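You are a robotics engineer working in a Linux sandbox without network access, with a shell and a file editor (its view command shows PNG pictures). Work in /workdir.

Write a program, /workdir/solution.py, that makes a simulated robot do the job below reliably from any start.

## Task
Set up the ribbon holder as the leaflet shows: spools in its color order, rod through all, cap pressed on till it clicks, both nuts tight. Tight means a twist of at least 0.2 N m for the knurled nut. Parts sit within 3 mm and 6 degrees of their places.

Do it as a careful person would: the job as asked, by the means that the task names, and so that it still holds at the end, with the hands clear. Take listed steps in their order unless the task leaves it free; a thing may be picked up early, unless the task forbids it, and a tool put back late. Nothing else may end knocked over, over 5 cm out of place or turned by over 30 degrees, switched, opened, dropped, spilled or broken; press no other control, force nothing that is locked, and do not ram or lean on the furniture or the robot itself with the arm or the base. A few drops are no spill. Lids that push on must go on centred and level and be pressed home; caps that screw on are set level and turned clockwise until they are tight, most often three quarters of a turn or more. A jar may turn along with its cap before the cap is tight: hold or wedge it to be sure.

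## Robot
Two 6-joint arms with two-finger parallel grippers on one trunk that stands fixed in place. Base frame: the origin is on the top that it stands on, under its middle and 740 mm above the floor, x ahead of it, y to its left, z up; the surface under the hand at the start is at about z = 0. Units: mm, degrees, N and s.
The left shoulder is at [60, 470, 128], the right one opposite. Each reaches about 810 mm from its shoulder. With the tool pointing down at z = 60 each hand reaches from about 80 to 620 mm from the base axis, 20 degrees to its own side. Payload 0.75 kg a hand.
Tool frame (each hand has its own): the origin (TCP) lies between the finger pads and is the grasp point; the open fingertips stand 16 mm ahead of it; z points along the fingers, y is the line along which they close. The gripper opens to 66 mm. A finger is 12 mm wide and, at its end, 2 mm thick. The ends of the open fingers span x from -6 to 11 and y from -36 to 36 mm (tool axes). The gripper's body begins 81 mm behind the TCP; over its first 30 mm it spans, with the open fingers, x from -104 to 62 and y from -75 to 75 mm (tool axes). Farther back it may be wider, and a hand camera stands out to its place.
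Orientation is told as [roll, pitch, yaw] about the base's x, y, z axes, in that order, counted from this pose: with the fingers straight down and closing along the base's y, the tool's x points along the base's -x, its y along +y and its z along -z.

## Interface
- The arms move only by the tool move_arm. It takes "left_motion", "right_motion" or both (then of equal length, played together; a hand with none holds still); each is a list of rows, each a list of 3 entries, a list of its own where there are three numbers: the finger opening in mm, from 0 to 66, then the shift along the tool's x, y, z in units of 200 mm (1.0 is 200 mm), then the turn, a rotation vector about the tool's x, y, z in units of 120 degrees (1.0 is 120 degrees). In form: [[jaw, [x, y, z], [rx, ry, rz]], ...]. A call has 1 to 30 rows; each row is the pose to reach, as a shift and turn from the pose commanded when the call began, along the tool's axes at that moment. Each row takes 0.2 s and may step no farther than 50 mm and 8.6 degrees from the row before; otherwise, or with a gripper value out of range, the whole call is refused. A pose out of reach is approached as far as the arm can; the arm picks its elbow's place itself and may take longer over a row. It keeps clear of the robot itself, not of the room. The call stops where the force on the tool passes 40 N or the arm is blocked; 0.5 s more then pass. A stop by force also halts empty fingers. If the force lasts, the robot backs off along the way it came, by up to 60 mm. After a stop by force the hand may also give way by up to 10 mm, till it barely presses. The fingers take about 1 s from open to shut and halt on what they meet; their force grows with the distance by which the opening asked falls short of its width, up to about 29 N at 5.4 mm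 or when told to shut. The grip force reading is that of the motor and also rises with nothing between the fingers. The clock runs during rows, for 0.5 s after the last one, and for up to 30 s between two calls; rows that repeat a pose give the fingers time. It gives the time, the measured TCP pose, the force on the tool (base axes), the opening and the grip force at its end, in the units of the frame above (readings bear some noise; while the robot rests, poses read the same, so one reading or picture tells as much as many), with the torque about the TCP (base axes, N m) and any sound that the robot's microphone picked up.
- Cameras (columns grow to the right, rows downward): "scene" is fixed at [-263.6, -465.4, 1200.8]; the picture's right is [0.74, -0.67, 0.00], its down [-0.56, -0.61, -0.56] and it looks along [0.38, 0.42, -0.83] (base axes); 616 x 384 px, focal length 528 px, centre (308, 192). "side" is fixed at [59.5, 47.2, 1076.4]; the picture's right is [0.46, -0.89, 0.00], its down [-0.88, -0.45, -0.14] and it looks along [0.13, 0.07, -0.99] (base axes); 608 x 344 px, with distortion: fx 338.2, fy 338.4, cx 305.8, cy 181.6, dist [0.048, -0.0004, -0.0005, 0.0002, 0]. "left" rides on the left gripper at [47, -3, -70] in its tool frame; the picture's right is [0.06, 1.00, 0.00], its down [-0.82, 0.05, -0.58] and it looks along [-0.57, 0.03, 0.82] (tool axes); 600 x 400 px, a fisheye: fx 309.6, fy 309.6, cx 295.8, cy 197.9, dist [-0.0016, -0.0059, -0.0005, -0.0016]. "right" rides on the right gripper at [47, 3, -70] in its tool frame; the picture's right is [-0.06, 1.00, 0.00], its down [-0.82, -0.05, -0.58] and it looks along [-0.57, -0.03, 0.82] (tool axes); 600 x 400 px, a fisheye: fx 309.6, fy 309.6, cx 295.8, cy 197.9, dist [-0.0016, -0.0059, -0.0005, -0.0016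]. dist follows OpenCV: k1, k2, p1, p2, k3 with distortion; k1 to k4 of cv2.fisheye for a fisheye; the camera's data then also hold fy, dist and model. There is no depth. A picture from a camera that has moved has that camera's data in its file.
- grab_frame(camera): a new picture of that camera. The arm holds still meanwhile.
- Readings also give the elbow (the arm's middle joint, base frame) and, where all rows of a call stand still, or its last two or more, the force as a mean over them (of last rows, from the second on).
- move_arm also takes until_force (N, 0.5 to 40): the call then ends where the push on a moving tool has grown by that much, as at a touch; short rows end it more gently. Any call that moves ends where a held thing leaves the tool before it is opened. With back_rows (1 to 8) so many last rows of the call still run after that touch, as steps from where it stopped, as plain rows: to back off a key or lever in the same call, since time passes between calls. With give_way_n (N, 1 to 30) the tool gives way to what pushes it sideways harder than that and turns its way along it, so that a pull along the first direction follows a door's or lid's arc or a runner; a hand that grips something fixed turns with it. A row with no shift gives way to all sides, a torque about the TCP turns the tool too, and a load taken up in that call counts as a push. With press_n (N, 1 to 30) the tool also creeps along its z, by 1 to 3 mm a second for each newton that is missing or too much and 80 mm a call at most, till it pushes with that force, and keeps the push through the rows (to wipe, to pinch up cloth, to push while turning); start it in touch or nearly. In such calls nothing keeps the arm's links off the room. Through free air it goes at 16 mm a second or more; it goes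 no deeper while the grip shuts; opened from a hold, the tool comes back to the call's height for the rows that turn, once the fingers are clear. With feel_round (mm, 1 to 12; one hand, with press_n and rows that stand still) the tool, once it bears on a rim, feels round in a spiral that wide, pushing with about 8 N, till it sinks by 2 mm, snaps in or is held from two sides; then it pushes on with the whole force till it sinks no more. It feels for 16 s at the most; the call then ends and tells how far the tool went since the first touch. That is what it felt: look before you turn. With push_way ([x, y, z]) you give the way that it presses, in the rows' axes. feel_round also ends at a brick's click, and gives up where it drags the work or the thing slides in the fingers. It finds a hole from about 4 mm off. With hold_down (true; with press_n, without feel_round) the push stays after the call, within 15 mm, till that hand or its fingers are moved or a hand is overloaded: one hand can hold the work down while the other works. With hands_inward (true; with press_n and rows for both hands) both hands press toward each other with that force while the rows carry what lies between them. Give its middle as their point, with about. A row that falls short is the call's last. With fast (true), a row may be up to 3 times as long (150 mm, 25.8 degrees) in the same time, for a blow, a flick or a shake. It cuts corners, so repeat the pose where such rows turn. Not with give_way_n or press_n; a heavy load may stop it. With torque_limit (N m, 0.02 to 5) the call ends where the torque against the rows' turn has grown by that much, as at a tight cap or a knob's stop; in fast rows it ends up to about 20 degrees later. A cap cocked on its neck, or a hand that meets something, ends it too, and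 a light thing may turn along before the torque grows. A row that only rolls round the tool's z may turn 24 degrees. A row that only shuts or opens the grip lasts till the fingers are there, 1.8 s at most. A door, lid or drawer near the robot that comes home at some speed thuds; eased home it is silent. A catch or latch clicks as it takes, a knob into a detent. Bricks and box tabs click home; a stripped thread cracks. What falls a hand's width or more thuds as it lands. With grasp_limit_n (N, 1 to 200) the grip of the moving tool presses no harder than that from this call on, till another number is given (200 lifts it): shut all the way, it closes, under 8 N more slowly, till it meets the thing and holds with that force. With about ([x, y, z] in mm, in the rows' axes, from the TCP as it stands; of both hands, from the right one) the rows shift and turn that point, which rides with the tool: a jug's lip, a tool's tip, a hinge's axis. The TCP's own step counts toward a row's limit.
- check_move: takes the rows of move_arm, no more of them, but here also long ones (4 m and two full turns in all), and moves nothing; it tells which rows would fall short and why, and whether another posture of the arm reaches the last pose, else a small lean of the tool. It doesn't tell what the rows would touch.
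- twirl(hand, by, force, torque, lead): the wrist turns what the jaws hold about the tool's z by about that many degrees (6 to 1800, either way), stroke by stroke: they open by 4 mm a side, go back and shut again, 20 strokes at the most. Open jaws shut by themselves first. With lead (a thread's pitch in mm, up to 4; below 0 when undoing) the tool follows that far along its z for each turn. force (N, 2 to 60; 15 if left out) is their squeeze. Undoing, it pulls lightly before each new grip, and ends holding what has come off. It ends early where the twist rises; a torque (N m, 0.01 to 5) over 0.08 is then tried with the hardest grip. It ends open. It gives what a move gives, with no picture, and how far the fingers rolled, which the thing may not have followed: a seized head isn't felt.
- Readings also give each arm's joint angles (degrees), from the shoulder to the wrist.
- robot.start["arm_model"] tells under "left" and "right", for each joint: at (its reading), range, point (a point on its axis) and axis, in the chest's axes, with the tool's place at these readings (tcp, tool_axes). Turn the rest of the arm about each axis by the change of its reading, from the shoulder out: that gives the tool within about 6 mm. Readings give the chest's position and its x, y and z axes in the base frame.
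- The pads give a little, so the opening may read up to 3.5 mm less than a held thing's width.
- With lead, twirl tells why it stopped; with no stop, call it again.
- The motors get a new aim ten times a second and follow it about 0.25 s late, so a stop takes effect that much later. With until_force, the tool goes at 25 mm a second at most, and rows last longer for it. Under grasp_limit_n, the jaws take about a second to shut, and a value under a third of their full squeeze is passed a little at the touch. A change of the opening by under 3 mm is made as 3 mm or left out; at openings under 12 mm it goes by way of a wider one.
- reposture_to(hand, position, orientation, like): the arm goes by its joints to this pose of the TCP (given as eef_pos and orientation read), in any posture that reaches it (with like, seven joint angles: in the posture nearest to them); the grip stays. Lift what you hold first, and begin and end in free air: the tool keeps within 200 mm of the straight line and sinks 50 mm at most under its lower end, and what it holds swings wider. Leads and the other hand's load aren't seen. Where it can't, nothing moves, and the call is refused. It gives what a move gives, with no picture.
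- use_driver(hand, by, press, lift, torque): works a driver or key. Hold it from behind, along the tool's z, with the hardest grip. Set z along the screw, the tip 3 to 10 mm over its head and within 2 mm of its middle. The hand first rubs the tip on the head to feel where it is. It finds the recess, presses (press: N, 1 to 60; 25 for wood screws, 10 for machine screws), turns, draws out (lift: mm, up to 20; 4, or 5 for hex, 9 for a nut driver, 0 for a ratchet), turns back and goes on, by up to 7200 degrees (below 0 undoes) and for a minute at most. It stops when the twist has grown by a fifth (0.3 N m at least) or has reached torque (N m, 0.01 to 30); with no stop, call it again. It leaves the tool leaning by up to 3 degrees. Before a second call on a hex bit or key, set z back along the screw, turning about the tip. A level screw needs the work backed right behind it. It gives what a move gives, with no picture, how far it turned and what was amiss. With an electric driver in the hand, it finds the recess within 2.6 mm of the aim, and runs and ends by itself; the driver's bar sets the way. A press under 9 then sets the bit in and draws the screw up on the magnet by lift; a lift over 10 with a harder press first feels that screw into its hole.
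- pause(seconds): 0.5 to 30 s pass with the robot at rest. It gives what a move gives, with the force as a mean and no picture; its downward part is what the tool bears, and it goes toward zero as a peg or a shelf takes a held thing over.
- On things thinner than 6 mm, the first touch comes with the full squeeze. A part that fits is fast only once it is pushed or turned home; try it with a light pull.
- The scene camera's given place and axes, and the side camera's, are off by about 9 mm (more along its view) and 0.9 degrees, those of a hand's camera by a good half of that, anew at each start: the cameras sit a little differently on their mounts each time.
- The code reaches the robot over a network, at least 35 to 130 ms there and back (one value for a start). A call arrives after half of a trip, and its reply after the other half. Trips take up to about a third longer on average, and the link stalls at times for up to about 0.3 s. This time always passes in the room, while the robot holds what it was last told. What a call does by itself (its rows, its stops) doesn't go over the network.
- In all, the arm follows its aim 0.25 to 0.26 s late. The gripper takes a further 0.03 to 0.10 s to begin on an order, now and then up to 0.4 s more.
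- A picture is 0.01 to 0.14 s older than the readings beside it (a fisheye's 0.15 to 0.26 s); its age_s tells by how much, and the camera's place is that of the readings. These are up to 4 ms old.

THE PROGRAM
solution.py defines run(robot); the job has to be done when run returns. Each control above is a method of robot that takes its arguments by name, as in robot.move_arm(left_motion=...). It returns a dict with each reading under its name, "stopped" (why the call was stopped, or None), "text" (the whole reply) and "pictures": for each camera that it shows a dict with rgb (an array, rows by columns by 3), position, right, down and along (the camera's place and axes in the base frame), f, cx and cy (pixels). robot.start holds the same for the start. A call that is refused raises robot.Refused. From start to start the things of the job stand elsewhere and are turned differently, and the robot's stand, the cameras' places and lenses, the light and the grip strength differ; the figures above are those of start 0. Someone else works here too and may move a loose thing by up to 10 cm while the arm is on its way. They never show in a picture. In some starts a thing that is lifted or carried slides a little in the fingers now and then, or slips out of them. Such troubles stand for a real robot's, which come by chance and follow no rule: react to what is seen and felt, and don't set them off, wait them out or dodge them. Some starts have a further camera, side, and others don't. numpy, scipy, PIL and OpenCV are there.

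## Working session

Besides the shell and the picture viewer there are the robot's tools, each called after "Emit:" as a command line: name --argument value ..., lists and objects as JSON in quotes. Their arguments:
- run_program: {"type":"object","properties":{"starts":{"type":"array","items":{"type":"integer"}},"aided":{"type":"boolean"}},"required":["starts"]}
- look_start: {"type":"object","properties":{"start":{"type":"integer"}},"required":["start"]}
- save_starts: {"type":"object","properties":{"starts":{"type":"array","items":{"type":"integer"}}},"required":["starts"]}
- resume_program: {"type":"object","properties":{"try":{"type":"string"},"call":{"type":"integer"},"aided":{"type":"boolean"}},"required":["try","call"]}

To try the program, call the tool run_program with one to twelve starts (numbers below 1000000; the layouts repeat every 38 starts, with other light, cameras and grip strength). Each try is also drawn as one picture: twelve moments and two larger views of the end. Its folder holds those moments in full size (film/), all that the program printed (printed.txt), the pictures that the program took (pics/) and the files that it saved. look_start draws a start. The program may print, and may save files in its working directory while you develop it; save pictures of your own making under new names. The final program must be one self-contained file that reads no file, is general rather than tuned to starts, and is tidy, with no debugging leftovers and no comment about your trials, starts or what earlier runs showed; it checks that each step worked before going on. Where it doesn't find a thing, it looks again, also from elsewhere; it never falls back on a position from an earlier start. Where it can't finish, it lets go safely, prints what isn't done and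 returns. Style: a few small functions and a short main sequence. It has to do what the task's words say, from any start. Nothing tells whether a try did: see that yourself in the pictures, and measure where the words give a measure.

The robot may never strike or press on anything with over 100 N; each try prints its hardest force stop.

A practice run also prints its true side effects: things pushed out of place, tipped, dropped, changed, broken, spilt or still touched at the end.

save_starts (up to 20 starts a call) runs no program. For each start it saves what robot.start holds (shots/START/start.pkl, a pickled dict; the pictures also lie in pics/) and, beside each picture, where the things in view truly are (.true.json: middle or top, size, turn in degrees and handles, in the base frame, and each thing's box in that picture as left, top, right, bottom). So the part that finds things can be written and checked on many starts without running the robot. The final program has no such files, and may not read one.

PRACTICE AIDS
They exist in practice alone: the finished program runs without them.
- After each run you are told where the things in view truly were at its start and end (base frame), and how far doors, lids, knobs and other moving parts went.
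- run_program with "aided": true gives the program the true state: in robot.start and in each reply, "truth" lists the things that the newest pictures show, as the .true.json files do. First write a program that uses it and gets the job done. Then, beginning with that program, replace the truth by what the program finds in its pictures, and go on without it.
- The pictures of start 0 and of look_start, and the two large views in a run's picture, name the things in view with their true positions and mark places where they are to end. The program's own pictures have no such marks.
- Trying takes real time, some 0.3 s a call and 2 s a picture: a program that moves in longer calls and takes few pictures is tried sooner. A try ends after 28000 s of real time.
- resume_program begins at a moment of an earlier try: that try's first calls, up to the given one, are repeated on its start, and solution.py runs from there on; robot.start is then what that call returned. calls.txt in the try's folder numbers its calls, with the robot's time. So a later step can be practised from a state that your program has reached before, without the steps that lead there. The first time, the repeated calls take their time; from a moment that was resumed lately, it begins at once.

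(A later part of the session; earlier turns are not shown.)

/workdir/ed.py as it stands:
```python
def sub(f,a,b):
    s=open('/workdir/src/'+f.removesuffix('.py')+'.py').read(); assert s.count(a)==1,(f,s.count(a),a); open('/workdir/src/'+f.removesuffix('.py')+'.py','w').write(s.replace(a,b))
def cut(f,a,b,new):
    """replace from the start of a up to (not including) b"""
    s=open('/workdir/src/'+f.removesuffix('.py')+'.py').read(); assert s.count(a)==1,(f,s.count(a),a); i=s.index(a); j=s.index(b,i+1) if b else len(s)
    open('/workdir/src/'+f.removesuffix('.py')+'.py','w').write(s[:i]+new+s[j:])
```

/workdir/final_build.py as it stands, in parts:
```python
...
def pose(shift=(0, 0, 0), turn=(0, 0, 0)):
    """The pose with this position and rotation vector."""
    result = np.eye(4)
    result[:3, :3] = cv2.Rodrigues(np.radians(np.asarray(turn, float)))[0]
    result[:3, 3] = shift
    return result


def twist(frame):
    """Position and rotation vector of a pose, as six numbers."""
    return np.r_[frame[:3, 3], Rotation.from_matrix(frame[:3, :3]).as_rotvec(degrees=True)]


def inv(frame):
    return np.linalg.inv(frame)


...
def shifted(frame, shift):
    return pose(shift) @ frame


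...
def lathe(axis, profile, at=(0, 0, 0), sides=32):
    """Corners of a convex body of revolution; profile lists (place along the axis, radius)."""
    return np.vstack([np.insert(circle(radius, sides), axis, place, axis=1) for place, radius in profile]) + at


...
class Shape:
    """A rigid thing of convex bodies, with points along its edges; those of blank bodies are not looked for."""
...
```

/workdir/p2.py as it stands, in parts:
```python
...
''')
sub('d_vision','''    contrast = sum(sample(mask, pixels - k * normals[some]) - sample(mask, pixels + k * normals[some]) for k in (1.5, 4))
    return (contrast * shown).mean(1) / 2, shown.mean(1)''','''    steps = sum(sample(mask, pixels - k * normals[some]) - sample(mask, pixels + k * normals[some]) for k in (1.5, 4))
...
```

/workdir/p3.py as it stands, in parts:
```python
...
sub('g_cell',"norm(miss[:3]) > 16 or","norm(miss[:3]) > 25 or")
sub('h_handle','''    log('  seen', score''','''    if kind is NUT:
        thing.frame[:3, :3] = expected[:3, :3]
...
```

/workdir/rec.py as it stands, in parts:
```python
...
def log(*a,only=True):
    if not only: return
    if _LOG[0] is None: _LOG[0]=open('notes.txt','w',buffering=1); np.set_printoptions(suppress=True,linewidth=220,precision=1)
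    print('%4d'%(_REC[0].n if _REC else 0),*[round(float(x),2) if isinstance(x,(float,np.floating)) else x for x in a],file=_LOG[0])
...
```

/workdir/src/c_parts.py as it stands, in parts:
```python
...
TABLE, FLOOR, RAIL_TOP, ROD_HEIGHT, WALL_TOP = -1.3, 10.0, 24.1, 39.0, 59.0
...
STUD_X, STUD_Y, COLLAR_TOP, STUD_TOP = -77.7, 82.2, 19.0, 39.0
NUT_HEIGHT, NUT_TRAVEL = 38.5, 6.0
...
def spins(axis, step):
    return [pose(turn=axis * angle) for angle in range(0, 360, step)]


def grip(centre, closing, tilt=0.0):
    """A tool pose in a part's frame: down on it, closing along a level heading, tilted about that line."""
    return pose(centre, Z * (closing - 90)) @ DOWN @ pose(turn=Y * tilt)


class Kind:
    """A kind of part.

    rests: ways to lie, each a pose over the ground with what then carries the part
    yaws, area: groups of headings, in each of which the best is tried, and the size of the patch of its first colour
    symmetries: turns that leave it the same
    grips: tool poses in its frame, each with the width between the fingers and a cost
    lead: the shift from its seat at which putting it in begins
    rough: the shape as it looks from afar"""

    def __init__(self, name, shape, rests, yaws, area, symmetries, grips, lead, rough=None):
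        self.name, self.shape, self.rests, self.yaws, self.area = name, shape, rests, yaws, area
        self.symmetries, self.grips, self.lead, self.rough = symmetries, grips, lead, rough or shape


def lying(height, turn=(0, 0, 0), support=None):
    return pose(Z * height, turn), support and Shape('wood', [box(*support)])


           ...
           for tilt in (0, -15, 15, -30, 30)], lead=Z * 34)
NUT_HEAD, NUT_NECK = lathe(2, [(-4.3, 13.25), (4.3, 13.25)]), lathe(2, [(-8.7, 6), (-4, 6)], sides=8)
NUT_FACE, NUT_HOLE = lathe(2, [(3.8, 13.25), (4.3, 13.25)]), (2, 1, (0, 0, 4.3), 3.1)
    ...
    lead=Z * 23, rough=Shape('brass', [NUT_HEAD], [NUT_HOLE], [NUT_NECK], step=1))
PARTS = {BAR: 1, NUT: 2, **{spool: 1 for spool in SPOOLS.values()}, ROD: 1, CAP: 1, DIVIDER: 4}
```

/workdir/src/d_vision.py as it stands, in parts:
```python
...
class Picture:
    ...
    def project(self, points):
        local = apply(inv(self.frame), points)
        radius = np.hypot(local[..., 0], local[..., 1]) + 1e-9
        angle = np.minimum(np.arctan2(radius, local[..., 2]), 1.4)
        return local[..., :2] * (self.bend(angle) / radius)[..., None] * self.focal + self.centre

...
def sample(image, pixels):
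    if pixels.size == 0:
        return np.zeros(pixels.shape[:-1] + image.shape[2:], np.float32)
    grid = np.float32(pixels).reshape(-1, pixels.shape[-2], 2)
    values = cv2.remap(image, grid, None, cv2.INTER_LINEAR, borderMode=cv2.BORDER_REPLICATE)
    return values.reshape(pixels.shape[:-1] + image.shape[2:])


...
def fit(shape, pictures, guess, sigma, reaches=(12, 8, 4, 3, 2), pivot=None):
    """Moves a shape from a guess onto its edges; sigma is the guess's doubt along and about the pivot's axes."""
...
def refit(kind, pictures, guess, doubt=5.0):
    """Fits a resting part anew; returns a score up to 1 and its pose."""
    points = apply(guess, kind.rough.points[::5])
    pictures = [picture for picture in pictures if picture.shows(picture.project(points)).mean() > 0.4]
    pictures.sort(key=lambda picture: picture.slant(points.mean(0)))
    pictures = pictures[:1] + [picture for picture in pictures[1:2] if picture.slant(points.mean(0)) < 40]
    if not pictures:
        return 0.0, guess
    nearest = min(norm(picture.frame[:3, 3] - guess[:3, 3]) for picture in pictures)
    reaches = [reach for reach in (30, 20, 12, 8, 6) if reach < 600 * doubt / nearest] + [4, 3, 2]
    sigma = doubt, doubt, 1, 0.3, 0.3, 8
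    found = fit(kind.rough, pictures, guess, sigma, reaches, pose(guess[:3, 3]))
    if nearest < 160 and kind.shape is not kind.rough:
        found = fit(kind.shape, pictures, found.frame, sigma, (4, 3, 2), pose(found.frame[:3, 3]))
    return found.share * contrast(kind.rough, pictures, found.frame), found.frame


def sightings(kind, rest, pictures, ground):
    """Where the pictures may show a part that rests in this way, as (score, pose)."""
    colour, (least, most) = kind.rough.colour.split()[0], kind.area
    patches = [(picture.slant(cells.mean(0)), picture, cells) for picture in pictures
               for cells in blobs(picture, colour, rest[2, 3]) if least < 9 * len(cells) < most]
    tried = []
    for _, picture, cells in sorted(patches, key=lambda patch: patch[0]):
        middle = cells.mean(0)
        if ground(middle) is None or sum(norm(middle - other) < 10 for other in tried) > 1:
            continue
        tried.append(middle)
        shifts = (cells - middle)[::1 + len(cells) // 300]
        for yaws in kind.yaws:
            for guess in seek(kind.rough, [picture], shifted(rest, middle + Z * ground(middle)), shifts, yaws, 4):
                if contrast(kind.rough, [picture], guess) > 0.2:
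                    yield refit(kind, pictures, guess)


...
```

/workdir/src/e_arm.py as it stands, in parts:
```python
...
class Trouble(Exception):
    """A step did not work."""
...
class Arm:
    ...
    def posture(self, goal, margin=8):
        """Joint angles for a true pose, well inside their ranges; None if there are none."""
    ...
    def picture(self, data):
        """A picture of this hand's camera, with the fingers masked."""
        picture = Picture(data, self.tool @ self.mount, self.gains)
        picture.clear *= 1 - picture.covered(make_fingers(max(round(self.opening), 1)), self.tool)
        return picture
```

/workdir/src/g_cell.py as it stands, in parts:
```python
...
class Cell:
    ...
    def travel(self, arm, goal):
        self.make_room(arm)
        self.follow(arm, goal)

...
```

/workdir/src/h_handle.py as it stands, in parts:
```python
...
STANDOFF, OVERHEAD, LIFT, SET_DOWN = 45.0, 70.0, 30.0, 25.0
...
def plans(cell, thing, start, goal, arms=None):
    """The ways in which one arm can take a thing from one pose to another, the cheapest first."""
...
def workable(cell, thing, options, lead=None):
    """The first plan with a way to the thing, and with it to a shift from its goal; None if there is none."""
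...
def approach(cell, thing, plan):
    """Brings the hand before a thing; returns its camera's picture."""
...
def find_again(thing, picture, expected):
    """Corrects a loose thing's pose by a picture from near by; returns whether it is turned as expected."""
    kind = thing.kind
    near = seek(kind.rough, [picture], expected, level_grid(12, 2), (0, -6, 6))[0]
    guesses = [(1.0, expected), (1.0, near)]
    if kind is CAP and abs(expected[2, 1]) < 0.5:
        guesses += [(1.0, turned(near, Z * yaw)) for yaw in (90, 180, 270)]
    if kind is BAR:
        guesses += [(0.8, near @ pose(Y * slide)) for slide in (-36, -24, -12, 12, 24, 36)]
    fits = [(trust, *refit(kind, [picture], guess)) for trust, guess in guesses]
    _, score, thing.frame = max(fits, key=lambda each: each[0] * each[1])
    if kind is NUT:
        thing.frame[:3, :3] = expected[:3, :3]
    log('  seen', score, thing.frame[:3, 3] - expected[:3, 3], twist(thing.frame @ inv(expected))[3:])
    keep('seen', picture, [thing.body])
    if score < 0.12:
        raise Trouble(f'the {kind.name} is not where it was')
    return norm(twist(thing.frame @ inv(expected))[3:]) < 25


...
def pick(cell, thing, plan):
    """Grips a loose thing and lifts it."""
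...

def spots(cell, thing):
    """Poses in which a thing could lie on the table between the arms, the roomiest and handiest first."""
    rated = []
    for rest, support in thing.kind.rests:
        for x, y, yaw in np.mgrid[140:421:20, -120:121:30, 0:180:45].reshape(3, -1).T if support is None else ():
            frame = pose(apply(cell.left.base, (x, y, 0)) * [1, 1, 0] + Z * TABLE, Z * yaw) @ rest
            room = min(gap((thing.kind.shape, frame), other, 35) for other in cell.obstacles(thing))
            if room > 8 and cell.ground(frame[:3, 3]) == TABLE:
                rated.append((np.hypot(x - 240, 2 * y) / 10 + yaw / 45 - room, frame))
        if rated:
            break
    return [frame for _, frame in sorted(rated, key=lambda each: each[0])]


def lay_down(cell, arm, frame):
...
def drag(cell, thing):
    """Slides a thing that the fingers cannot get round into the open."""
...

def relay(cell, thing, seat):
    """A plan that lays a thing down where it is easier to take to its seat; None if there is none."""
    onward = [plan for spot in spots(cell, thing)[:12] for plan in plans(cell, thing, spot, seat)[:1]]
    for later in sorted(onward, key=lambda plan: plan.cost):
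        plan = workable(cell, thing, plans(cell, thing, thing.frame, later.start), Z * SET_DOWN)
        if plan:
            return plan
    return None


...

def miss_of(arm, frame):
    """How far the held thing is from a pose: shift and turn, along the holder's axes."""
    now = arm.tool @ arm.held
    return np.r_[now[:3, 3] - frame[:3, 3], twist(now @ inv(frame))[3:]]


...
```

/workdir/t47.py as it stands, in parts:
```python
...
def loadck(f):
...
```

```bash
cd /workdir && cp -r src old/src_048 && cat > p4.py <<'E'
from ed import *
cut('c_parts',"NUT_HEAD, NUT_NECK =","PARTS = {",'''NUT_HEAD, NUT_NECK = lathe(2, [(-5.7, 13.25), (4.3, 13.25)]), lathe(2, [(-8.7, 7.6), (-5.5, 7.6)], sides=16)
NUT_FACE, NUT_HOLE = lathe(2, [(3.8, 13.25), (4.3, 13.25)]), (2, 1, (0, 0, 4.3), 3.1)
TURN_OVER = pose(turn=Y * 180)
NUT = Kind(
    'nut', Shape('brass', [NUT_FACE], [NUT_HOLE], [NUT_HEAD - Z * 0.1, NUT_NECK], step=1),
    rests=[lying(8.7), lying(13.25, X * 90), lying(13.25, X * -90)],
    yaws=[range(0, 180, 20)], area=(200, 1200), symmetries=spins(Z, 15),
    grips=[*((nut_grip(tilt, 6.3), 26.5, tilt * 5) for tilt in (0, 20, 40)), (TURN_OVER @ nut_grip(40, 2.6), 26.5, 200)],
    lead=Z * 23, rough=Shape('brass', [NUT_HEAD, NUT_NECK], [NUT_HOLE], step=1))
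''')
sub('c_parts','class Kind:','''def nut_grip(tilt, depth):
    """A grip across a nut, with the fingertips' lowest corner near its axis and so far below its middle."""
    lean = 5 * np.sin(np.radians(tilt))
    return grip((-lean, 0, lean - depth), 90, tilt) @ pose((-2.5, 0, -16))


class Kind:''')
sub('d_vision','''        found = fit(kind.shape, pictures, found.frame, sigma, (4, 3, 2), pose(found.frame[:3, 3]))
''','''        fine = fit(kind.shape, pictures, found.frame, sigma, (4, 3, 2), pose(found.frame[:3, 3]))
        found = fine if fine.count > found.count / 2 else found
''')
sub('d_vision','def sightings(','''def way_up(picture, frame):
    """The pose of a nut that lies flat; it is upside down if its upper face shows the neck's step."""
    rings = np.array([lathe(2, [(4.7, radius)], frame[:3, 3]) for radius in np.arange(5.6, 9.7, 0.8)])
    shades = sample(picture.hsv[..., 2], picture.project(rings))
    upturned = np.abs(np.diff(shades, axis=0)).max(0).mean() > 0.055 * shades.mean()
    log('  relief', 10 * np.abs(np.diff(shades, axis=0)).max(0).mean() / shades.mean())
    if upturned == (frame[2, 2] < 0):
        return frame
    return shifted(frame, Z * (-4 if upturned else 4)) @ TURN_OVER


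def sightings(''')
sub('h_handle','''    if kind is NUT:
        thing.frame[:3, :3] = expected[:3, :3]
''','''    if kind is NUT and abs(expected[2, 2]) > 0.5:
        thing.frame = way_up(picture, shifted(expected, thing.frame[:3, 3] - expected[:3, 3]))
''')
sub('h_handle','''def spots(cell, thing):''','''def spots(cell, thing, rests=None):''')
sub('h_handle','''    for rest, support in thing.kind.rests:
''','''    for rest, support in rests or thing.kind.rests:
''')
cut('h_handle','def relay(','def miss_of(','''def relay(cell, thing, goal, rests=None):
    """A plan that lays a thing down where it is easier to take to a goal; None if there is none."""
    onward = [plan for spot in spots(cell, thing, rests)[:12] for plan in plans(cell, thing, spot, goal)[:1]]
    for later in sorted(onward, key=lambda plan: plan.cost):
        plan = workable(cell, thing, plans(cell, thing, thing.frame, later.start), Z * SET_DOWN)
        if plan:
            return plan
    return None


def onto_rim(cell, nut):
    """A plan that stands an upturned nut on its rim, from where a further quarter turn rights it."""
    found = (relay(cell, nut, spot, [rest]) for spot in spots(cell, nut)[:1] for rest in NUT.rests[1:])
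    return next(filter(None, found), None)


def choose(cell, thing, seat, may_relay):
    """The next plan that brings a thing nearer to its seat, or None, and whether it leads straight there."""
    if thing.kind is NUT and thing.frame[2, 2] < -0.5:
        return onto_rim(cell, thing), False
    options = plans(cell, thing, thing.frame, seat)
    plan = workable(cell, thing, [plan for plan in options if plan.cost < 90], thing.kind.lead)
    detour = plan is None and may_relay and relay(cell, thing, seat)
    return plan or detour or workable(cell, thing, options, thing.kind.lead), not detour


def fetch(cell, thing, seat):
    """Brings a thing before its seat, if need be after dragging it or laying it down elsewhere; returns the plan."""
    may_relay = True
    for _ in range(6):
        plan, straight = choose(cell, thing, seat, may_relay)
        if plan is None:
            drag(cell, thing)
        elif find_again(thing, approach(cell, thing, plan), plan.start):
            pick(cell, thing, plan)
            if straight:
                cell.travel(plan.arm, shifted(plan.goal, thing.kind.lead) @ inv(plan.arm.held))
                return plan
            lay_down(cell, plan.arm, plan.goal)
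            may_relay = thing.kind is NUT and thing.frame[2, 2] < 0.5
    raise Trouble(f'no hand can get at the {thing.kind.name}')


''')
E
python p4.py; cat > t85.py <<'E'
from t47 import *
import time
cell=loadck('runs/048_start56/ck0601.pkl'); cell.make_room=lambda a:None
thing=[t for t in cell.loose if t.kind is NUT and t.frame[0,3]>100][0]
seat=pose((STUD_X,-STUD_Y,NUT_HEIGHT))
for xy in ((111,130),(-150,-150),(225,247),(-200,100),(0,300),(80,0)):
    thing.frame=pose((*xy,TABLE+4.3))@TURN_OVER
    for k in range(3):
        t0=time.time(); plan,straight=choose(cell,thing,seat,True)
        if not plan: print(xy,'none',round(time.time()-t0)); break
        print(xy,k,plan.arm.side,round(plan.cost),straight,twist(plan.goal).round(),plan.arm.posture(plan.start@plan.hold).round(),plan.arm.posture(plan.goal@plan.hold).round(),round(time.time()-t0),flush=True)
        thing.frame=plan.goal
E
python t85.py | grep -v refused
```

```text
Still running in the background as job /tmp/bash_jobs.1000/aef4a12420f3 (pid 19545).
```

```bash
cd /workdir && grep -v refused runs/048_start48/notes.txt | awk '$1>=555 && $1<=650' | grep -v "holder " | cut -c1-150 | head -20; grep "find guide" runs/048_start48/notes.txt; echo; grep -v refused runs/048_start61/notes.txt | awk '$1>=420 && $1<=700' | grep -vE "holder |slides|run up" | cut -c1-130 | head -64
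```

```text
 557   check cap 0.75 73 [-0.4  1.6 -0.4] [-0.7 -0.   1.2]
 557 CHECKPOINT {'order': ['red', 'orange', 'yellow', 'green', 'blue'], 'step': 11} real 1647 clock 988.6
 560 approach guide bar left cost 14 [  73.2  -46.9   18.4 -133.2  121.     0. ]
 565   seen 0.94 [-0.4 -0.1 -0.8] [-0.   0.  -0.3]
 566   run up 1 [0.1 1.2 0.2]
 568   closed 0.0 [ 0.2  0.7 -1.6  0.1 -0.  -0.1] [ 0.7 -0.9 -0.9] 21.9
 568 TROUBLE the fingers missed the guide bar
 578   check guide bar 0.0 0 [0. 0. 0.] [ 0. -0. -0.]
 637 find guide bar [(0.97, [116, 0, 5, 6])]
 637 find nut [(0.74, [-132, -132, 7, 1]), (0.72, [-117, -8, 7, 3])]
 640 approach guide bar left cost 4 [ 118.4  -19.5   18.3 -120.7 -133.5   -0.2]
 644   seen 0.96 [ 0.6 -0.2 -0.6] [-0.   0.  -0.2]
 645   run up 1 [0.4 0.5 0.2]
 647   closed 16.8 [-0.8  0.6 -1.4 -0.3 -0.1  0.3] [ 2.1 -1.2  0.1] 28.1
 647   aside [0. 0. 0.]
 113 find guide bar [(0.8, [75, -67, 5, 6])]
 637 find guide bar [(0.97, [116, 0, 5, 6])]

 422   sight 0.18 85 [ 0.9  0.1  0.6 -0.  -0.   0.1] watched
 424   going 42 [ 0.8 -0.1 42.   0.   0.1  0.1] [ 1.4 -1.   1.7]
 425   going 34 [ 1.  -0.7 34.7 -0.1 -0.1  0.1] [ 0.9 -0.9  3.3]
 426   going 26 [ 1.1 -1.3 28.8 -0.2 -0.1  0. ] [ 0.7 -3.3  5.9]
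 427   going 18 [ 0.9 -1.2 19.9 -0.4 -0.3 -0. ] [ 0.2 -1.6  4. ]
 428   going 10 [ 0.9 -2.3 17.9 -0.7 -0.4 -0.2] [ 1.1 -0.7 13.4]
 433   sight 0.1 46 [ 1.2 -0.1 -1.1  0.  -0.5 -0.1] watched
 436   going 42 [ 0.1 -0.8 41.6 -0.3  0.   0.1] [ 0.6 -0.7  2.5]
 437   going 34 [ 0.3 -1.  33.5 -0.2  0.1  0.1] [ 0.  -0.7  2.8]
 438   going 26 [-0.4 -0.2 26.5 -0.1  0.2  0.1] [ 0.9 -1.6  2.1]
 439   going 18 [ 0.4 -1.2 20.  -0.4 -0.   0.1] [ 1.3 -2.9  4.6]
 440   going 10 [ 0.5 -1.2 16.6 -0.5 -0.2  0. ] [ 1.4 -3.1 15.4]
 445   sight 0.1 45 [-1.5 -0.1  0.2  0.  -0.6 -0. ] watched
 448   going 42 [ 0.7  0.6 41.4  0.1  0.1  0.1] [ 0.8 -1.4  1.7]
 449   going 34 [ 0.2 -0.8 34.3  0.2  0.1  0. ] [ 1.6 -0.9  2.2]
 450   going 26 [-0.4  0.2 26.4  0.2  0.  -0. ] [ 4.5 -5.8  1.3]
 451   going 18 [-0.1 -0.2 18.1  0.1  0.  -0.1] [ 1.4 -2.9  2.2]
 452   going 10 [ 0.3 -0.8 13.8 -0.2 -0.2 -0.1] [ 2.  -3.3 12.7]
 457   sight 0.09 41 [-2.4  0.3  1.7 -0.   0.1 -0.1] watched
 460   going 42 [ 0.3 -0.3 42.5  0.   0.  -0. ] [ 0.8 -0.8  2.9]
 461   going 34 [ 0.1 -0.4 34.   0.   0.1 -0.1] [ 0.8 -2.2  3.5]
 462   going 26 [ 0.5 -0.8 25.3  0.   0.1 -0.1] [-0.2 -1.2  1.9]
 463   going 18 [ 0.5 -0.7 20.  -0.2 -0.1 -0.1] [ 4.9 -6.1  0.9]
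 464   going 10 [ 0.4 -0.8 11.9 -0.3 -0.2  0.1] [-0.9 -0.4  3.3]
 465   going 2 [ 0.7 -0.8  9.3 -0.5 -0.3 -0. ] [ 0.5 -2.4 13.3]
 470   sight 0.08 39 [ 2.7 -0.2  0.6  0.   0.4 -0. ] watched
 472   going 42 [ 0.3 -0.1 41.2  0.1 -0.1  0.1] [ 0.  -1.4  2.4]
 473   going 34 [ 0.7  0.  33.7  0.2  0.  -0.1] [ 1.4 -0.8  2.8]
 474   going 26 [ 0.7 -0.2 25.1  0.2  0.   0.1] [ 0.3 -0.2  2.1]
 475   going 18 [-0.  -0.9 20.7 -0.1  0.1 -0.3] [ 1.1 -2.   1.3]
 476   going 10 [ 0.4 -0.6 10.7 -0.   0.1  0. ] [ 0.2 -1.5  6.8]
 477   going 2 [ 0.6 -0.5  5.1 -0.3 -0.1  0. ] [ 0.5 -3.2 12.3]
 478   going -1 [ 0.6 -0.4  3.5 -0.4 -0.1 -0. ] [ 0.   0.2 12.3]
 483   sight 0.08 37 [ 0.8  0.1 -1.  -0.  -0.7  0.1] watched
 487   going 42 [ 0.1 -0.2 42.8 -0.1 -0.1 -0.1] [ 1.  -1.6  3.1]
 488   going 34 [-0.   0.1 34.3 -0.1 -0.1 -0.1] [ 1.4 -0.6  3. ]
 489   going 26 [ 0.4 -0.3 26.8 -0.1 -0.1 -0.1] [ 1.4 -1.3  2.2]
 490   going 18 [ 0.8 -0.9 18.6 -0.1 -0.1 -0.1] [ 1.6 -0.9  2.2]
 491   going 10 [ 0.3  0.  10.  -0.  -0.1 -0.2] [ 1.  -1.4  2.6]
 492   going 2 [ 1.1 -1.   4.1 -0.3 -0.2 -0.1] [ 1.5 -2.3  4.1]
 493   going -1 [ 1.  -1.   3.8 -0.3 -0.2 -0.2] [-5.5  6.9  5.4]
 498   sight 0.08 35 [-1.4  0.1  0.2 -0.  -0.5  0.1] watched
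 500   going 42 [-0.1 -0.2 42.8  0.1 -0.1  0.2] [ 0.5 -1.   3.2]
 501   going 34 [ 1.   0.3 34.5 -0.   0.1  0. ] [ 0.1 -0.7  2.5]
 502   going 26 [ 0.6 -0.3 26.8 -0.1 -0.  -0. ] [ 1.  -1.   1.9]
 503   going 18 [ 0.7 -0.6 19.6 -0.   0.  -0. ] [ 0.1 -1.1  1.9]
 504   going 10 [ 0.7 -0.4  9.6  0.2  0.1 -0.1] [ 0.5 -0.8  2.8]
 505   going 2 [ 1.2 -0.8  6.1 -0.2 -0.2 -0.1] [ 4.7 -6.9  6.8]
 510   sight 0.06 24 [ 1.1 -0.3 -1.4  0.   0.6 -0.1] watched
 513   going 42 [ 0.2 -0.6 42.5 -0.  -0.1 -0.1] [ 1.8 -1.4  3.1]
 514   going 34 [-0.5  0.5 34.6 -0.  -0.  -0.1] [ 1.6 -2.   3.7]
 515   going 26 [-0.2 -0.4 25.8  0.  -0.1 -0.2] [ 0.4 -1.8  1.5]
 516   going 18 [-0.2 -0.4 17.7  0.  -0.1 -0.2] [ 0.4 -0.9  1.6]
 517   going 10 [-0.3  0.1 10.5  0.  -0.1 -0.2] [ 0.4 -1.5  2.4]
 518   going 2 [ 0.3 -0.2  5.4  0.  -0.1 -0.1] [-0.9  1.8  9.9]
 523   sight 0.05 23 [-0.  -0.3 -0.   0.   0.8 -0.2] watched
 525   going 42 [ 0.8 -0.4 42.1  0.   0.   0.1] [ 0.5 -0.9  2.4]
 526   going 34 [ 1.1 -0.7 34.1 -0.1 -0.   0.1] [-0.1 -1.6  2.9]
 527   going 26 [ 0.8 -0.4 26.3  0.   0.   0.1] [ 0.1 -2.   3.3]
 528   going 18 [ 0.9 -0.4 18.8  0.   0.   0.1] [ 1.2 -1.5  2.5]
 529   going 10 [ 0.5  0.1 11.6  0.1  0.1  0.1] [ 0.7 -2.1  2.1]
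 530   going 2 [ 0.6  0.   5.9 -0.   0.   0.1] [ 1.8 -2.  12.6]
 535   sight 0.05 24 [ 0.2 -0.2 -1.1  0.  -0.5 -0.1] watched
 537   going 42 [ 0.7 -0.5 41.8  0.1  0.   0.1] [ 0.1 -1.7  3.3]
```

```bash
cat /tmp/bash_jobs.1000/aef4a12420f3/stdout | tail -40; cat /tmp/bash_jobs.1000/aef4a12420f3/stderr | tail; cd /workdir; cat t85.py; wc -l src/*
```

```text
(111, 130) 0 left 301 False [-155.  -84.   12.   69.   69.  -69.] [14. 43. 74. 34. 86. 50.] [  63.   17.  130.  123.   24. -143.] 37
(111, 130) 1 right 298 False [-156. -144.    7.    0.    0.  105.] [  70.   22.  119.  121.   18. -136.] [ 81.  57.  46. -16. 113. -25.] 69
(111, 130) 2 right 4 True [-78. -82.  38.   0.   0.  75.] [74. 28. 91. -0. 61. -0.] [68. 42. 59. -0. 78. -7.] 6
(-150, -150) 0 left 301 False [-155.  -84.   12.   69.   69.  -69.] [ 87.  58.  46. -35.  96. -60.] [  63.   17.  130.  123.   24. -143.] 38
(-150, -150) 1 right 298 False [-156. -144.    7.    0.    0.  105.] [  70.   22.  119.  121.   18. -136.] [ 81.  57.  46. -16. 113. -25.] 68
(-150, -150) 2 right 4 True [-78. -82.  38.   0.   0.  75.] [74. 28. 91. -0. 61. -0.] [68. 42. 59. -0. 78. -7.] 6
(225, 247) 0 left 301 False [-155.  -84.   12.   69.   69.  -69.] [ -2.  60.  42.  34. 100.  59.] [  63.   17.  130.  123.   24. -143.] 40
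(225, 247) 1 right 298 False [-156. -144.    7.    0.    0.  105.] [  70.   22.  119.  121.   18. -136.] [ 81.  57.  46. -16. 113. -25.] 70
(225, 247) 2 right 4 True [-78. -82.  38.   0.   0.  75.] [74. 28. 91. -0. 61. -0.] [68. 42. 59. -0. 78. -7.] 6
(-200, 100) 0 left 299 False [-155.  -84.   12.   69.   69.  -69.] [ 86.  22. 114. -21.  80. -23.] [  63.   17.  130.  123.   24. -143.] 40
(-200, 100) 1 right 298 False [-156. -144.    7.    0.    0.  105.] [  70.   22.  119.  121.   18. -136.] [ 81.  57.  46. -16. 113. -25.] 73
(-200, 100) 2 right 4 True [-78. -82.  38.   0.   0.  75.] [74. 28. 91. -0. 61. -0.] [68. 42. 59. -0. 78. -7.] 6
(0, 300) 0 left 298 False [-155.  -84.   12.   69.   69.  -69.] [ 12.  30. 100.  -2.  90.  -2.] [  63.   17.  130.  123.   24. -143.] 41
(0, 300) 1 right 298 False [-156. -144.    7.    0.    0.  105.] [  70.   22.  119.  121.   18. -136.] [ 81.  57.  46. -16. 113. -25.] 71
(0, 300) 2 right 4 True [-78. -82.  38.   0.   0.  75.] [74. 28. 91. -0. 61. -0.] [68. 42. 59. -0. 78. -7.] 6
(80, 0) 0 left 308 False [-155.  -84.   12.   69.   69.  -69.] [28. 40. 80. 44. 68. 68.] [  63.   17.  130.  123.   24. -143.] 40
(80, 0) 1 right 298 False [-156. -144.    7.    0.    0.  105.] [  70.   22.  119.  121.   18. -136.] [ 81.  57.  46. -16. 113. -25.] 64
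(80, 0) 2 right 4 True [-78. -82.  38.   0.   0.  75.] [74. 28. 91. -0. 61. -0.] [68. 42. 59. -0. 78. -7.] 5
from t47 import *
import time
cell=loadck('runs/048_start56/ck0601.pkl'); cell.make_room=lambda a:None
thing=[t for t in cell.loose if t.kind is NUT and t.frame[0,3]>100][0]
seat=pose((STUD_X,-STUD_Y,NUT_HEIGHT))
for xy in ((111,130),(-150,-150),(225,247),(-200,100),(0,300),(80,0)):
    thing.frame=pose((*xy,TABLE+4.3))@TURN_OVER
    for k in range(3):
        t0=time.time(); plan,straight=choose(cell,thing,seat,True)
        if not plan: print(xy,'none',round(time.time()-t0)); break
        print(xy,k,plan.arm.side,round(plan.cost),straight,twist(plan.goal).round(),plan.arm.posture(plan.start@plan.hold).round(),plan.arm.posture(plan.goal@plan.hold).round(),round(time.time()-t0),flush=True)
        thing.frame=plan.goal
   67 src/a_geometry.py
  104 src/b_shapes.py
  138 src/c_parts.py
  307 src/d_vision.py
  269 src/e_arm.py
   89 src/f_calib.py
  256 src/g_cell.py
  384 src/h_handle.py
  199 src/i_steps.py
  126 src/j_main.py
 1939 total
```

```bash
cd /workdir; cat src/h_handle.py
```

```text
# ---------------------------------------------------------------- picking and placing

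STANDOFF, OVERHEAD, LIFT, SET_DOWN = 45.0, 70.0, 30.0, 25.0
FINGERTIP = np.array([3.0, 0.0, 15.9])
# how a thing may have moved in the fingers
SLIDES = [pose((x, 0, z), Y * turn) for x in (0, -4, 4, -8, 8) for z in (0, 4, 8, -4) for turn in (0, -10, 10)]
NUDGES = [pose((x, 0, z)) for x in (0, -1.3, 1.3, -2.6, 2.6) for z in (0, -1.5, 1.5)]
DROOPS = [pose(turn=Y * turn) for turn in np.arange(-12, 9, 0.75)]
Plan = namedtuple('Plan', 'cost arm hold width start goal')


def jaw_for(width):
    return min(OPEN, round(width + 12))


def holds(cell, arm, thing, frame, grip):
    """The ways to have a thing in this grip at a pose, as (cost, the thing's pose), the cheapest first."""
    hold, width, _ = grip
    frames = [frame @ symmetry for symmetry in thing.kind.symmetries]
    leans = [angle_between((each @ hold)[:3, 2], -Z) for each in frames]
    rated = []
    for index in np.argsort(leans):
        lean, tool = leans[index], frames[index] @ hold
        if lean > min([62] + [cost + 10 for cost, _ in rated]):
            break
        tools = tool, backed(tool, STANDOFF / 2), backed(tool, STANDOFF), shifted(tool, Z * STANDOFF)
        postures = [arm.posture(each) for each in tools[::3]]
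        if all(arm.clears_wall(angles) for angles in postures):
            height, room = np.min([cell.room(hand_at(each, jaw_for(width)), thing) for each in tools], 0)
            strain = max(0, 35 - postures[1][2]) + abs(postures[0][5]) / 20
            if height > 0.3 and room > 1.5:
                rated.append((lean + strain + 12 * max(0, 2.5 - min(height, room)) + max(0, 10 - room), frames[index]))
    return sorted(rated, key=lambda each: each[0])


def plans(cell, thing, start, goal, arms=None):
    """The ways in which one arm can take a thing from one pose to another, the cheapest first."""
    found = []
    for arm in arms or cell.arms:
        near = all(norm((frame[:3, 3] - arm.shoulder)[:2]) < 740 for frame in (start, goal))
        for grip in thing.kind.grips if near else ():
            ends = holds(cell, arm, thing, goal, grip)
            starts = holds(cell, arm, thing, start, grip) if ends else []
            found += [Plan(first + last + grip[2], arm, *grip[:2], begin, end)
                      for first, begin in starts[:6] for last, end in ends[:1]]
    return sorted(found, key=lambda plan: plan.cost)


def outlook(plan):
    """The tool's pose for a look before the grip; at a thin thing it looks from a little to one side."""
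    tool = backed(plan.start @ plan.hold, STANDOFF)
    outward = np.sign(tool[:3, 1] @ (tool[:3, 3] - plan.arm.shoulder))
    return tool @ pose(Y * outward * (28 if plan.width < 10 else 0))


def way_out(cell, thing):
    """The level shift that a thing needs before it can be lifted clear of all others."""
    others = [other for other in cell.obstacles(thing) if other is not thing.support]
    needs = [min(gap(thing.body, other) - 1, 4) for other in others]
    for shift in sorted(level_grid(70, 10), key=norm):
        steps = [shift * part + Z * 3 for part in (0.25, 0.5, 0.75)] + [shift + Z * rise for rise in range(3, 70, 8)]
        bodies = [(thing.kind.shape, shifted(thing.frame, step)) for step in steps]
        if all(gap(body, other) > need for other, need in zip(others, needs) for body in bodies):
            return shift
    return np.zeros(3)


def carries(cell, thing, plan, lead):
    """Whether an arm, once it has lifted a thing, has a way with it to a shift from its goal."""
    arm = copy(plan.arm)
    lifted = arm.posture(shifted(plan.start @ plan.hold, way_out(cell, thing) + Z * LIFT), 0)
    goal = shifted(plan.goal, lead) @ plan.hold
    if lifted is None or arm.posture(goal) is None:
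        return False
    arm.angles = lifted - arm.offsets
    arm.thing, arm.held, arm.opening = thing, inv(plan.hold), plan.width
    return any(cell.ways(arm, goal))


def workable(cell, thing, options, lead=None):
    """The first plan with a way to the thing, and with it to a shift from its goal; None if there is none."""
    for plan in options[:12]:
        cell.make_room(plan.arm)
        if lead is None or carries(cell, thing, plan, lead):
            if cell.way(plan.arm, outlook(plan), plan.start @ plan.hold):
                return plan
        log('  refused', plan.arm.side, twist(plan.start @ plan.hold))
    return None


def approach(cell, thing, plan):
    """Brings the hand before a thing; returns its camera's picture."""
    if plan is None:
        raise Trouble(f'no hand can get at the {thing.kind.name}')
    log('approach', thing.kind.name, plan.arm.side, 'cost', round(plan.cost), twist(plan.start @ plan.hold))
    tool = outlook(plan)
    plan.arm.jaw = OPEN if cell.room(hand_at(tool, OPEN), thing)[1] > 6 else float(jaw_for(plan.width))
    cell.travel(plan.arm, tool)
    return cell.look(plan.arm)


def find_again(thing, picture, expected):
    """Corrects a loose thing's pose by a picture from near by; returns whether it is turned as expected."""
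    kind = thing.kind
    near = seek(kind.rough, [picture], expected, level_grid(12, 2), (0, -6, 6))[0]
    guesses = [(1.0, expected), (1.0, near)]
    if kind is CAP and abs(expected[2, 1]) < 0.5:
        guesses += [(1.0, turned(near, Z * yaw)) for yaw in (90, 180, 270)]
    if kind is BAR:
        guesses += [(0.8, near @ pose(Y * slide)) for slide in (-36, -24, -12, 12, 24, 36)]
    fits = [(trust, *refit(kind, [picture], guess)) for trust, guess in guesses]
    _, score, thing.frame = max(fits, key=lambda each: each[0] * each[1])
    if kind is NUT and abs(expected[2, 2]) > 0.5:
        thing.frame = way_up(picture, shifted(expected, thing.frame[:3, 3] - expected[:3, 3]))
    log('  seen', score, thing.frame[:3, 3] - expected[:3, 3], twist(thing.frame @ inv(expected))[3:])
    keep('seen', picture, [thing.body])
    if score < 0.12:
        raise Trouble(f'the {kind.name} is not where it was')
    return norm(twist(thing.frame @ inv(expected))[3:]) < 25


def shut_on(thing, plan, frame):
    """Goes in to a thing at a pose and grips it."""
    arm, tool = plan.arm, frame @ plan.hold
    arm.jaw = float(jaw_for(plan.width))
    arm.run_up(backed(tool, 22), -15 * tool[:3, 2], 1.5, 2)
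    arm.move(tool, speed=5)
    if arm.reply['stopped'] or twist(inv(arm.tool) @ tool)[2] > 5:
        log('  short', twist(inv(arm.tool) @ tool), arm.force)
        raise Trouble(f'the fingers do not get round the {thing.kind.name}')
    arm.set_jaw(0)
    slip = twist(inv(arm.tool) @ tool)
    log('  closed', arm.opening, slip, arm.force, arm.reply[arm.side + '_grip_force'])
    if not max(0.5, plan.width - 4.5) < arm.opening < plan.width + 2:
        raise Trouble(f'the fingers missed the {thing.kind.name}')
    arm.thing, arm.width = thing, arm.opening
    arm.held = pose(slip[:3] * [1, 0, 1], slip[3:] * [0, 1, 0]) @ inv(plan.hold)


def pick(cell, thing, plan):
    """Grips a loose thing and lifts it."""
    shut_on(thing, plan, thing.frame)
    if thing.kind is DIVIDER:
        draw_out(cell, plan.arm)
    tool, aside = plan.arm.tool, way_out(cell, thing)
    log('  aside', aside)
    cell.loose.remove(thing)
    thing.support = None
    steps = (Z * 4, aside + Z * 4) if aside.any() else ()
    plan.arm.move(*(shifted(tool, step) for step in (*steps, aside + Z * LIFT)), speed=8)


def has_elbow_room(arm, place):
    """Whether a place is far enough from the shoulder to lift a thing from it."""
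    angles = arm.posture(hand_pose(place + Z * 66, heading(place - arm.shoulder)))
    return norm((place - arm.shoulder)[:2]) > 177 and arm.clears_wall(angles)


def draw_out(cell, arm):
    """Slides the dividers' block, by the divider in the hand, until the arm has room to take each of them."""
    normal = unit(arm.thing.frame[:3, 1] * [1, 1, 0])
    normal *= np.sign(normal @ (arm.thing.frame[:3, 3] - arm.shoulder))
    row = [thing for thing in cell.loose if thing.kind is DIVIDER and thing.support]
    for distance in range(0, 43, 3):
        if all(has_elbow_room(arm, thing.frame[:3, 3] + distance * normal) for thing in row):
            break
    if distance and arm.thing.support and not cell.drawn:
        log('  draw', distance)
        start = arm.tool[:3, 3]
        arm.move(shifted(arm.tool, normal * (distance + 1)), speed=3, learn=False)
        for thing in row:
            shift = normal * (normal @ (arm.tool[:3, 3] - start) - 1)
            thing.frame, thing.support[1][:] = shifted(thing.frame, shift), shifted(thing.support[1], shift)
        cell.drawn = True


def let_go(arm):
    """Opens the fingers and backs off; returns what they held."""
    thing, arm.thing = arm.thing, None
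    if thing:
        thing.frame = arm.tool @ arm.held
    arm.set_jaw(arm.jaw or jaw_for(arm.opening))
    arm.move(backed(arm.tool, STANDOFF), speed=10)
    arm.set_jaw(OPEN)
    return thing


def spots(cell, thing, rests=None):
    """Poses in which a thing could lie on the table between the arms, the roomiest and handiest first."""
    rated = []
    for rest, support in rests or thing.kind.rests:
        for x, y, yaw in np.mgrid[140:421:20, -120:121:30, 0:180:45].reshape(3, -1).T if support is None else ():
            frame = pose(apply(cell.left.base, (x, y, 0)) * [1, 1, 0] + Z * TABLE, Z * yaw) @ rest
            room = min(gap((thing.kind.shape, frame), other, 35) for other in cell.obstacles(thing))
            if room > 8 and cell.ground(frame[:3, 3]) == TABLE:
                rated.append((np.hypot(x - 240, 2 * y) / 10 + yaw / 45 - room, frame))
        if rated:
            break
    return [frame for _, frame in sorted(rated, key=lambda each: each[0])]


def lay_down(cell, arm, frame):
    cell.travel(arm, shifted(frame, Z * SET_DOWN) @ inv(arm.held))
    sight(cell, arm)
    tool = frame @ inv(arm.held)
    arm.move(shifted(tool, Z * 8), speed=4)
    arm.move(shifted(tool, -Z), speed=3, learn=False)
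    log('  laid', miss_of(arm, frame), arm.force)
    cell.loose.append(let_go(arm))


def put_aside(cell, arm):
    """Lays what a hand holds on a free spot of the table, or else straight below."""
    for rise, spot in product((0, 3, 6, 12), spots(cell, arm.thing)[:30]):
        for _, frame in holds(cell, arm, arm.thing, shifted(spot, Z * rise), (inv(arm.held), arm.opening, 0))[:1]:
            if cell.way(arm, shifted(frame, Z * SET_DOWN) @ inv(arm.held)):
                return lay_down(cell, arm, frame)
    arm.move(shifted(arm.tool, Z * (10 - arm.tool[2, 3])), speed=4, learn=False, until_force=15)
    cell.loose.append(let_go(arm))


def way_to_room(cell, thing):
    """The level shift that takes a thing into the open without pushing others."""
    def room(shift):
        return min(gap((thing.kind.shape, shifted(thing.frame, shift)), other, 30) for other in cell.obstacles(thing))

    least = min(room(0 * X) - 1, 3)
    shifts = sorted(level_grid(60, 10), key=lambda shift: norm(shift) / 5 - room(shift))
    return next(shift for shift in shifts if all(room(shift * part) > least for part in (0.1, 0.25, 0.5, 0.75)))


def drag_plan(cell, thing, shift):
    """An arm and the pose in which its shut fingertips bear on a thing's top, with room to slide it by a shift."""
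    corners = apply(thing.frame, thing.kind.shape.corners)
    top = np.r_[corners[:, :2].mean(0), corners[:, 2].max()]
    arms = sorted(cell.arms, key=lambda arm: norm(arm.shoulder - top)) if shift.any() and not thing.support else ()
    for lean, arm, turn in product((0, 15, 30), arms, (0, 30, -30, 60, -60, 90, -90, 120, -120)):
        tool = hand_pose(top, heading(top - arm.shoulder) + turn, np.cross(Z, unit(shift)) * lean) @ pose(-FINGERTIP)
        tools = [shifted(tool, step) for step in (Z * OVERHEAD, Z * STANDOFF, 0 * Z, shift, shift + Z * OVERHEAD)]
        if all(arm.clears_wall(arm.posture(each)) and cell.room(hand_at(each, 0), thing)[1] > 5 for each in tools):
            cell.make_room(arm)
            if cell.room(hand_at(tools[0], OPEN), thing)[1] > 5 and cell.way(arm, *tools):
                return arm, tool
    raise Trouble(f'no hand can get at the {thing.kind.name}')


def drag(cell, thing):
    """Slides a thing that the fingers cannot get round into the open."""
    shift, start = way_to_room(cell, thing), thing.frame
    arm, tool = drag_plan(cell, thing, shift)
    log('DRAG', thing.kind.name, arm.side, twist(tool), shift)
    cell.follow(arm, shifted(tool, Z * OVERHEAD))
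    find_again(thing, cell.look(arm), start)
    tool = shifted(tool, thing.frame[:3, 3] - start[:3, 3])
    arm.set_jaw(0)
    arm.move(shifted(tool, Z * 10), speed=8)
    arm.move(shifted(tool, -Z * 5), speed=5, learn=False)
    touch = arm.tool[:3, 3]
    log('  on top', twist(inv(tool) @ arm.tool), arm.force)
    arm.move(shifted(tool, shift - Z * 5), speed=3, learn=False)
    log('  dragged', twist(inv(tool) @ arm.tool), arm.force)
    thing.frame = shifted(thing.frame, (arm.tool[:3, 3] - touch) * [1, 1, 0])
    arm.move(shifted(arm.tool, Z * OVERHEAD), speed=10)
    arm.set_jaw(OPEN)


def relay(cell, thing, goal, rests=None):
    """A plan that lays a thing down where it is easier to take to a goal; None if there is none."""
    onward = [plan for spot in spots(cell, thing, rests)[:12] for plan in plans(cell, thing, spot, goal)[:1]]
    for later in sorted(onward, key=lambda plan: plan.cost):
        plan = workable(cell, thing, plans(cell, thing, thing.frame, later.start), Z * SET_DOWN)
        if plan:
            return plan
    return None


def onto_rim(cell, nut):
    """A plan that stands an upturned nut on its rim, from where a further quarter turn rights it."""
    found = (relay(cell, nut, spot, [rest]) for spot in spots(cell, nut)[:1] for rest in NUT.rests[1:])
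    return next(filter(None, found), None)


def choose(cell, thing, seat, may_relay):
    """The next plan that brings a thing nearer to its seat, or None, and whether it leads straight there."""
    if thing.kind is NUT and thing.frame[2, 2] < -0.5:
        return onto_rim(cell, thing), False
    options = plans(cell, thing, thing.frame, seat)
    plan = workable(cell, thing, [plan for plan in options if plan.cost < 90], thing.kind.lead)
    detour = plan is None and may_relay and relay(cell, thing, seat)
    return plan or detour or workable(cell, thing, options, thing.kind.lead), not detour


def fetch(cell, thing, seat):
    """Brings a thing before its seat, if need be after dragging it or laying it down elsewhere; returns the plan."""
    may_relay = True
    for _ in range(6):
        plan, straight = choose(cell, thing, seat, may_relay)
        if plan is None:
            drag(cell, thing)
        elif find_again(thing, approach(cell, thing, plan), plan.start):
            pick(cell, thing, plan)
            if straight:
                cell.travel(plan.arm, shifted(plan.goal, thing.kind.lead) @ inv(plan.arm.held))
                return plan
            lay_down(cell, plan.arm, plan.goal)
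            may_relay = thing.kind is NUT and thing.frame[2, 2] < 0.5
    raise Trouble(f'no hand can get at the {thing.kind.name}')


def miss_of(arm, frame):
    """How far the held thing is from a pose: shift and turn, along the holder's axes."""
    now = arm.tool @ arm.held
    return np.r_[now[:3, 3] - frame[:3, 3], twist(now @ inv(frame))[3:]]


def sight_holder(cell, arm, picture):
    """The holder's pose as the arm that took a picture has to take it."""
    others = [thing.body for thing in cell.seated]
    picture.hiding = others + [(each.thing.kind.shape, each.tool @ each.held) for each in cell.arms if each.thing]
    holder = fit(HOLDER, [picture], ORIGIN, (1.5, 1.5, 1.5, 0.3, 0.3, 0.3), (8, 4, 3, 2), pose(arm.tool[:3, 3]))
    log('  holder', holder.share, holder.count, twist(holder.frame @ pose(arm.tool[:3, 3])) - np.r_[arm.tool[:3, 3], 0, 0, 0])
    picture.hiding = others + [(HOLDER, holder.frame)]
    return holder.frame if holder.count > 25 else ORIGIN


def in_fingers(arm, pictures):
    """Fits the held thing to the hand's own picture and, if there is one, to that of the other hand."""
    kind, tool, watched = arm.thing.kind, arm.tool, len(pictures) > 1

    def best(changes, held, sigma, reaches):
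        return best_fit(kind.shape, pictures, [tool @ change @ held for change in changes], sigma, reaches, tool)

    if kind is ROD and watched:
        return best(DROOPS, arm.held, (1, 0.5, 1, 1, 2, 1), (5, 4, 3, 2))
    wide = (2, 0.5, 2, 1, 4, 1), (12, 8, 4, 3, 2)
    found = best([ORIGIN], arm.held, *wide)
    if kind in SPOOLS.values():
        found = best(NUDGES, arm.held, (1, 0.5, 1, 0.5, 2, 0.5), (3, 2, 2))
    if watched or found.share < 0.5 and kind is not DIVIDER:
        slid = best(SLIDES, arm.held, *wide)
        if kind in SPOOLS.values():
            slid = best(NUDGES, inv(tool) @ slid.frame, (1, 0.5, 1, 0.5, 2, 0.5), (3, 2, 2))
        log('  slides', found.share, found.count, slid.share, slid.count)
        if slid.merit > 1.5 * found.merit and slid.share > 0.5:
            return slid
    return found


def sight(cell, arm, watched=False):
    """Finds how the thing sits in the fingers, if watched with the other hand's camera as well.

    Returns the holder's pose as the arm has to take it."""
    kind, arms = arm.thing.kind, (arm, arm.other)[:1 + watched]
    pictures = [cell.look(each) for each in arms]
    holders = [sight_holder(cell, each, picture) for each, picture in zip(arms, pictures)]
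    if watched:
        pictures[1].frame = holders[0] @ inv(holders[1]) @ pictures[1].frame
        pictures[1].hiding = pictures[0].hiding + [(finger_bulk(round(arm.opening)), arm.tool)]
    found = in_fingers(arm, pictures)
    log('  sight', found.share, found.count, twist(inv(arm.tool) @ found.frame @ inv(arm.held)), 'watched' * watched)
    before, arm.held = arm.held, inv(arm.tool) @ found.frame
    if kind in SPOOLS.values():
        arm.held = arm.held @ pose(turn=-Y * twist(inv(before) @ arm.held)[4])
    keep_all('sight', pictures, [(kind.shape, found.frame), (HOLDER, holders[0])])
    return holders[0]


def inspect(cell, plan, thing):
    """Looks at a thing's seat; returns the holder's pose for the arm and the thing's, None if it is not there."""
    picture, kind = cell.look(plan.arm), thing.kind
    holder = sight_holder(cell, plan.arm, picture)
    picture.hiding = [body for body in picture.hiding if body[1] is not thing.frame]
    place = shifted(holder @ plan.goal, Z * (kind is NUT) * NUT_TRAVEL / 2)
    if kind in SPOOLS.values():
        guesses = [shifted(place, (x, y, 0.5)) for x in (-1, 1) for y in np.arange(-3, 3.1, 0.75)]
        found = best_fit(kind.shape, [picture], guesses, (1, 1, 0.5, 0.5, 0.5, 2), (3, 2, 2))
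    else:
        found = fit(kind.shape, [picture], place, (2, 2, 2, 3, 3, 3), (8, 4, 3, 2))
    log('  check', kind.name, found.share, found.count, found.frame[:3, 3] - place[:3, 3], twist(found.frame @ inv(place))[3:])
    keep('check', picture, [(kind.shape, found.frame)])
    near = norm(found.frame[:3, 3] - place[:3, 3]) < (9 if kind is NUT else 5)
    return holder, found.frame if near and found.share > 0.35 and found.count > 20 else None
```

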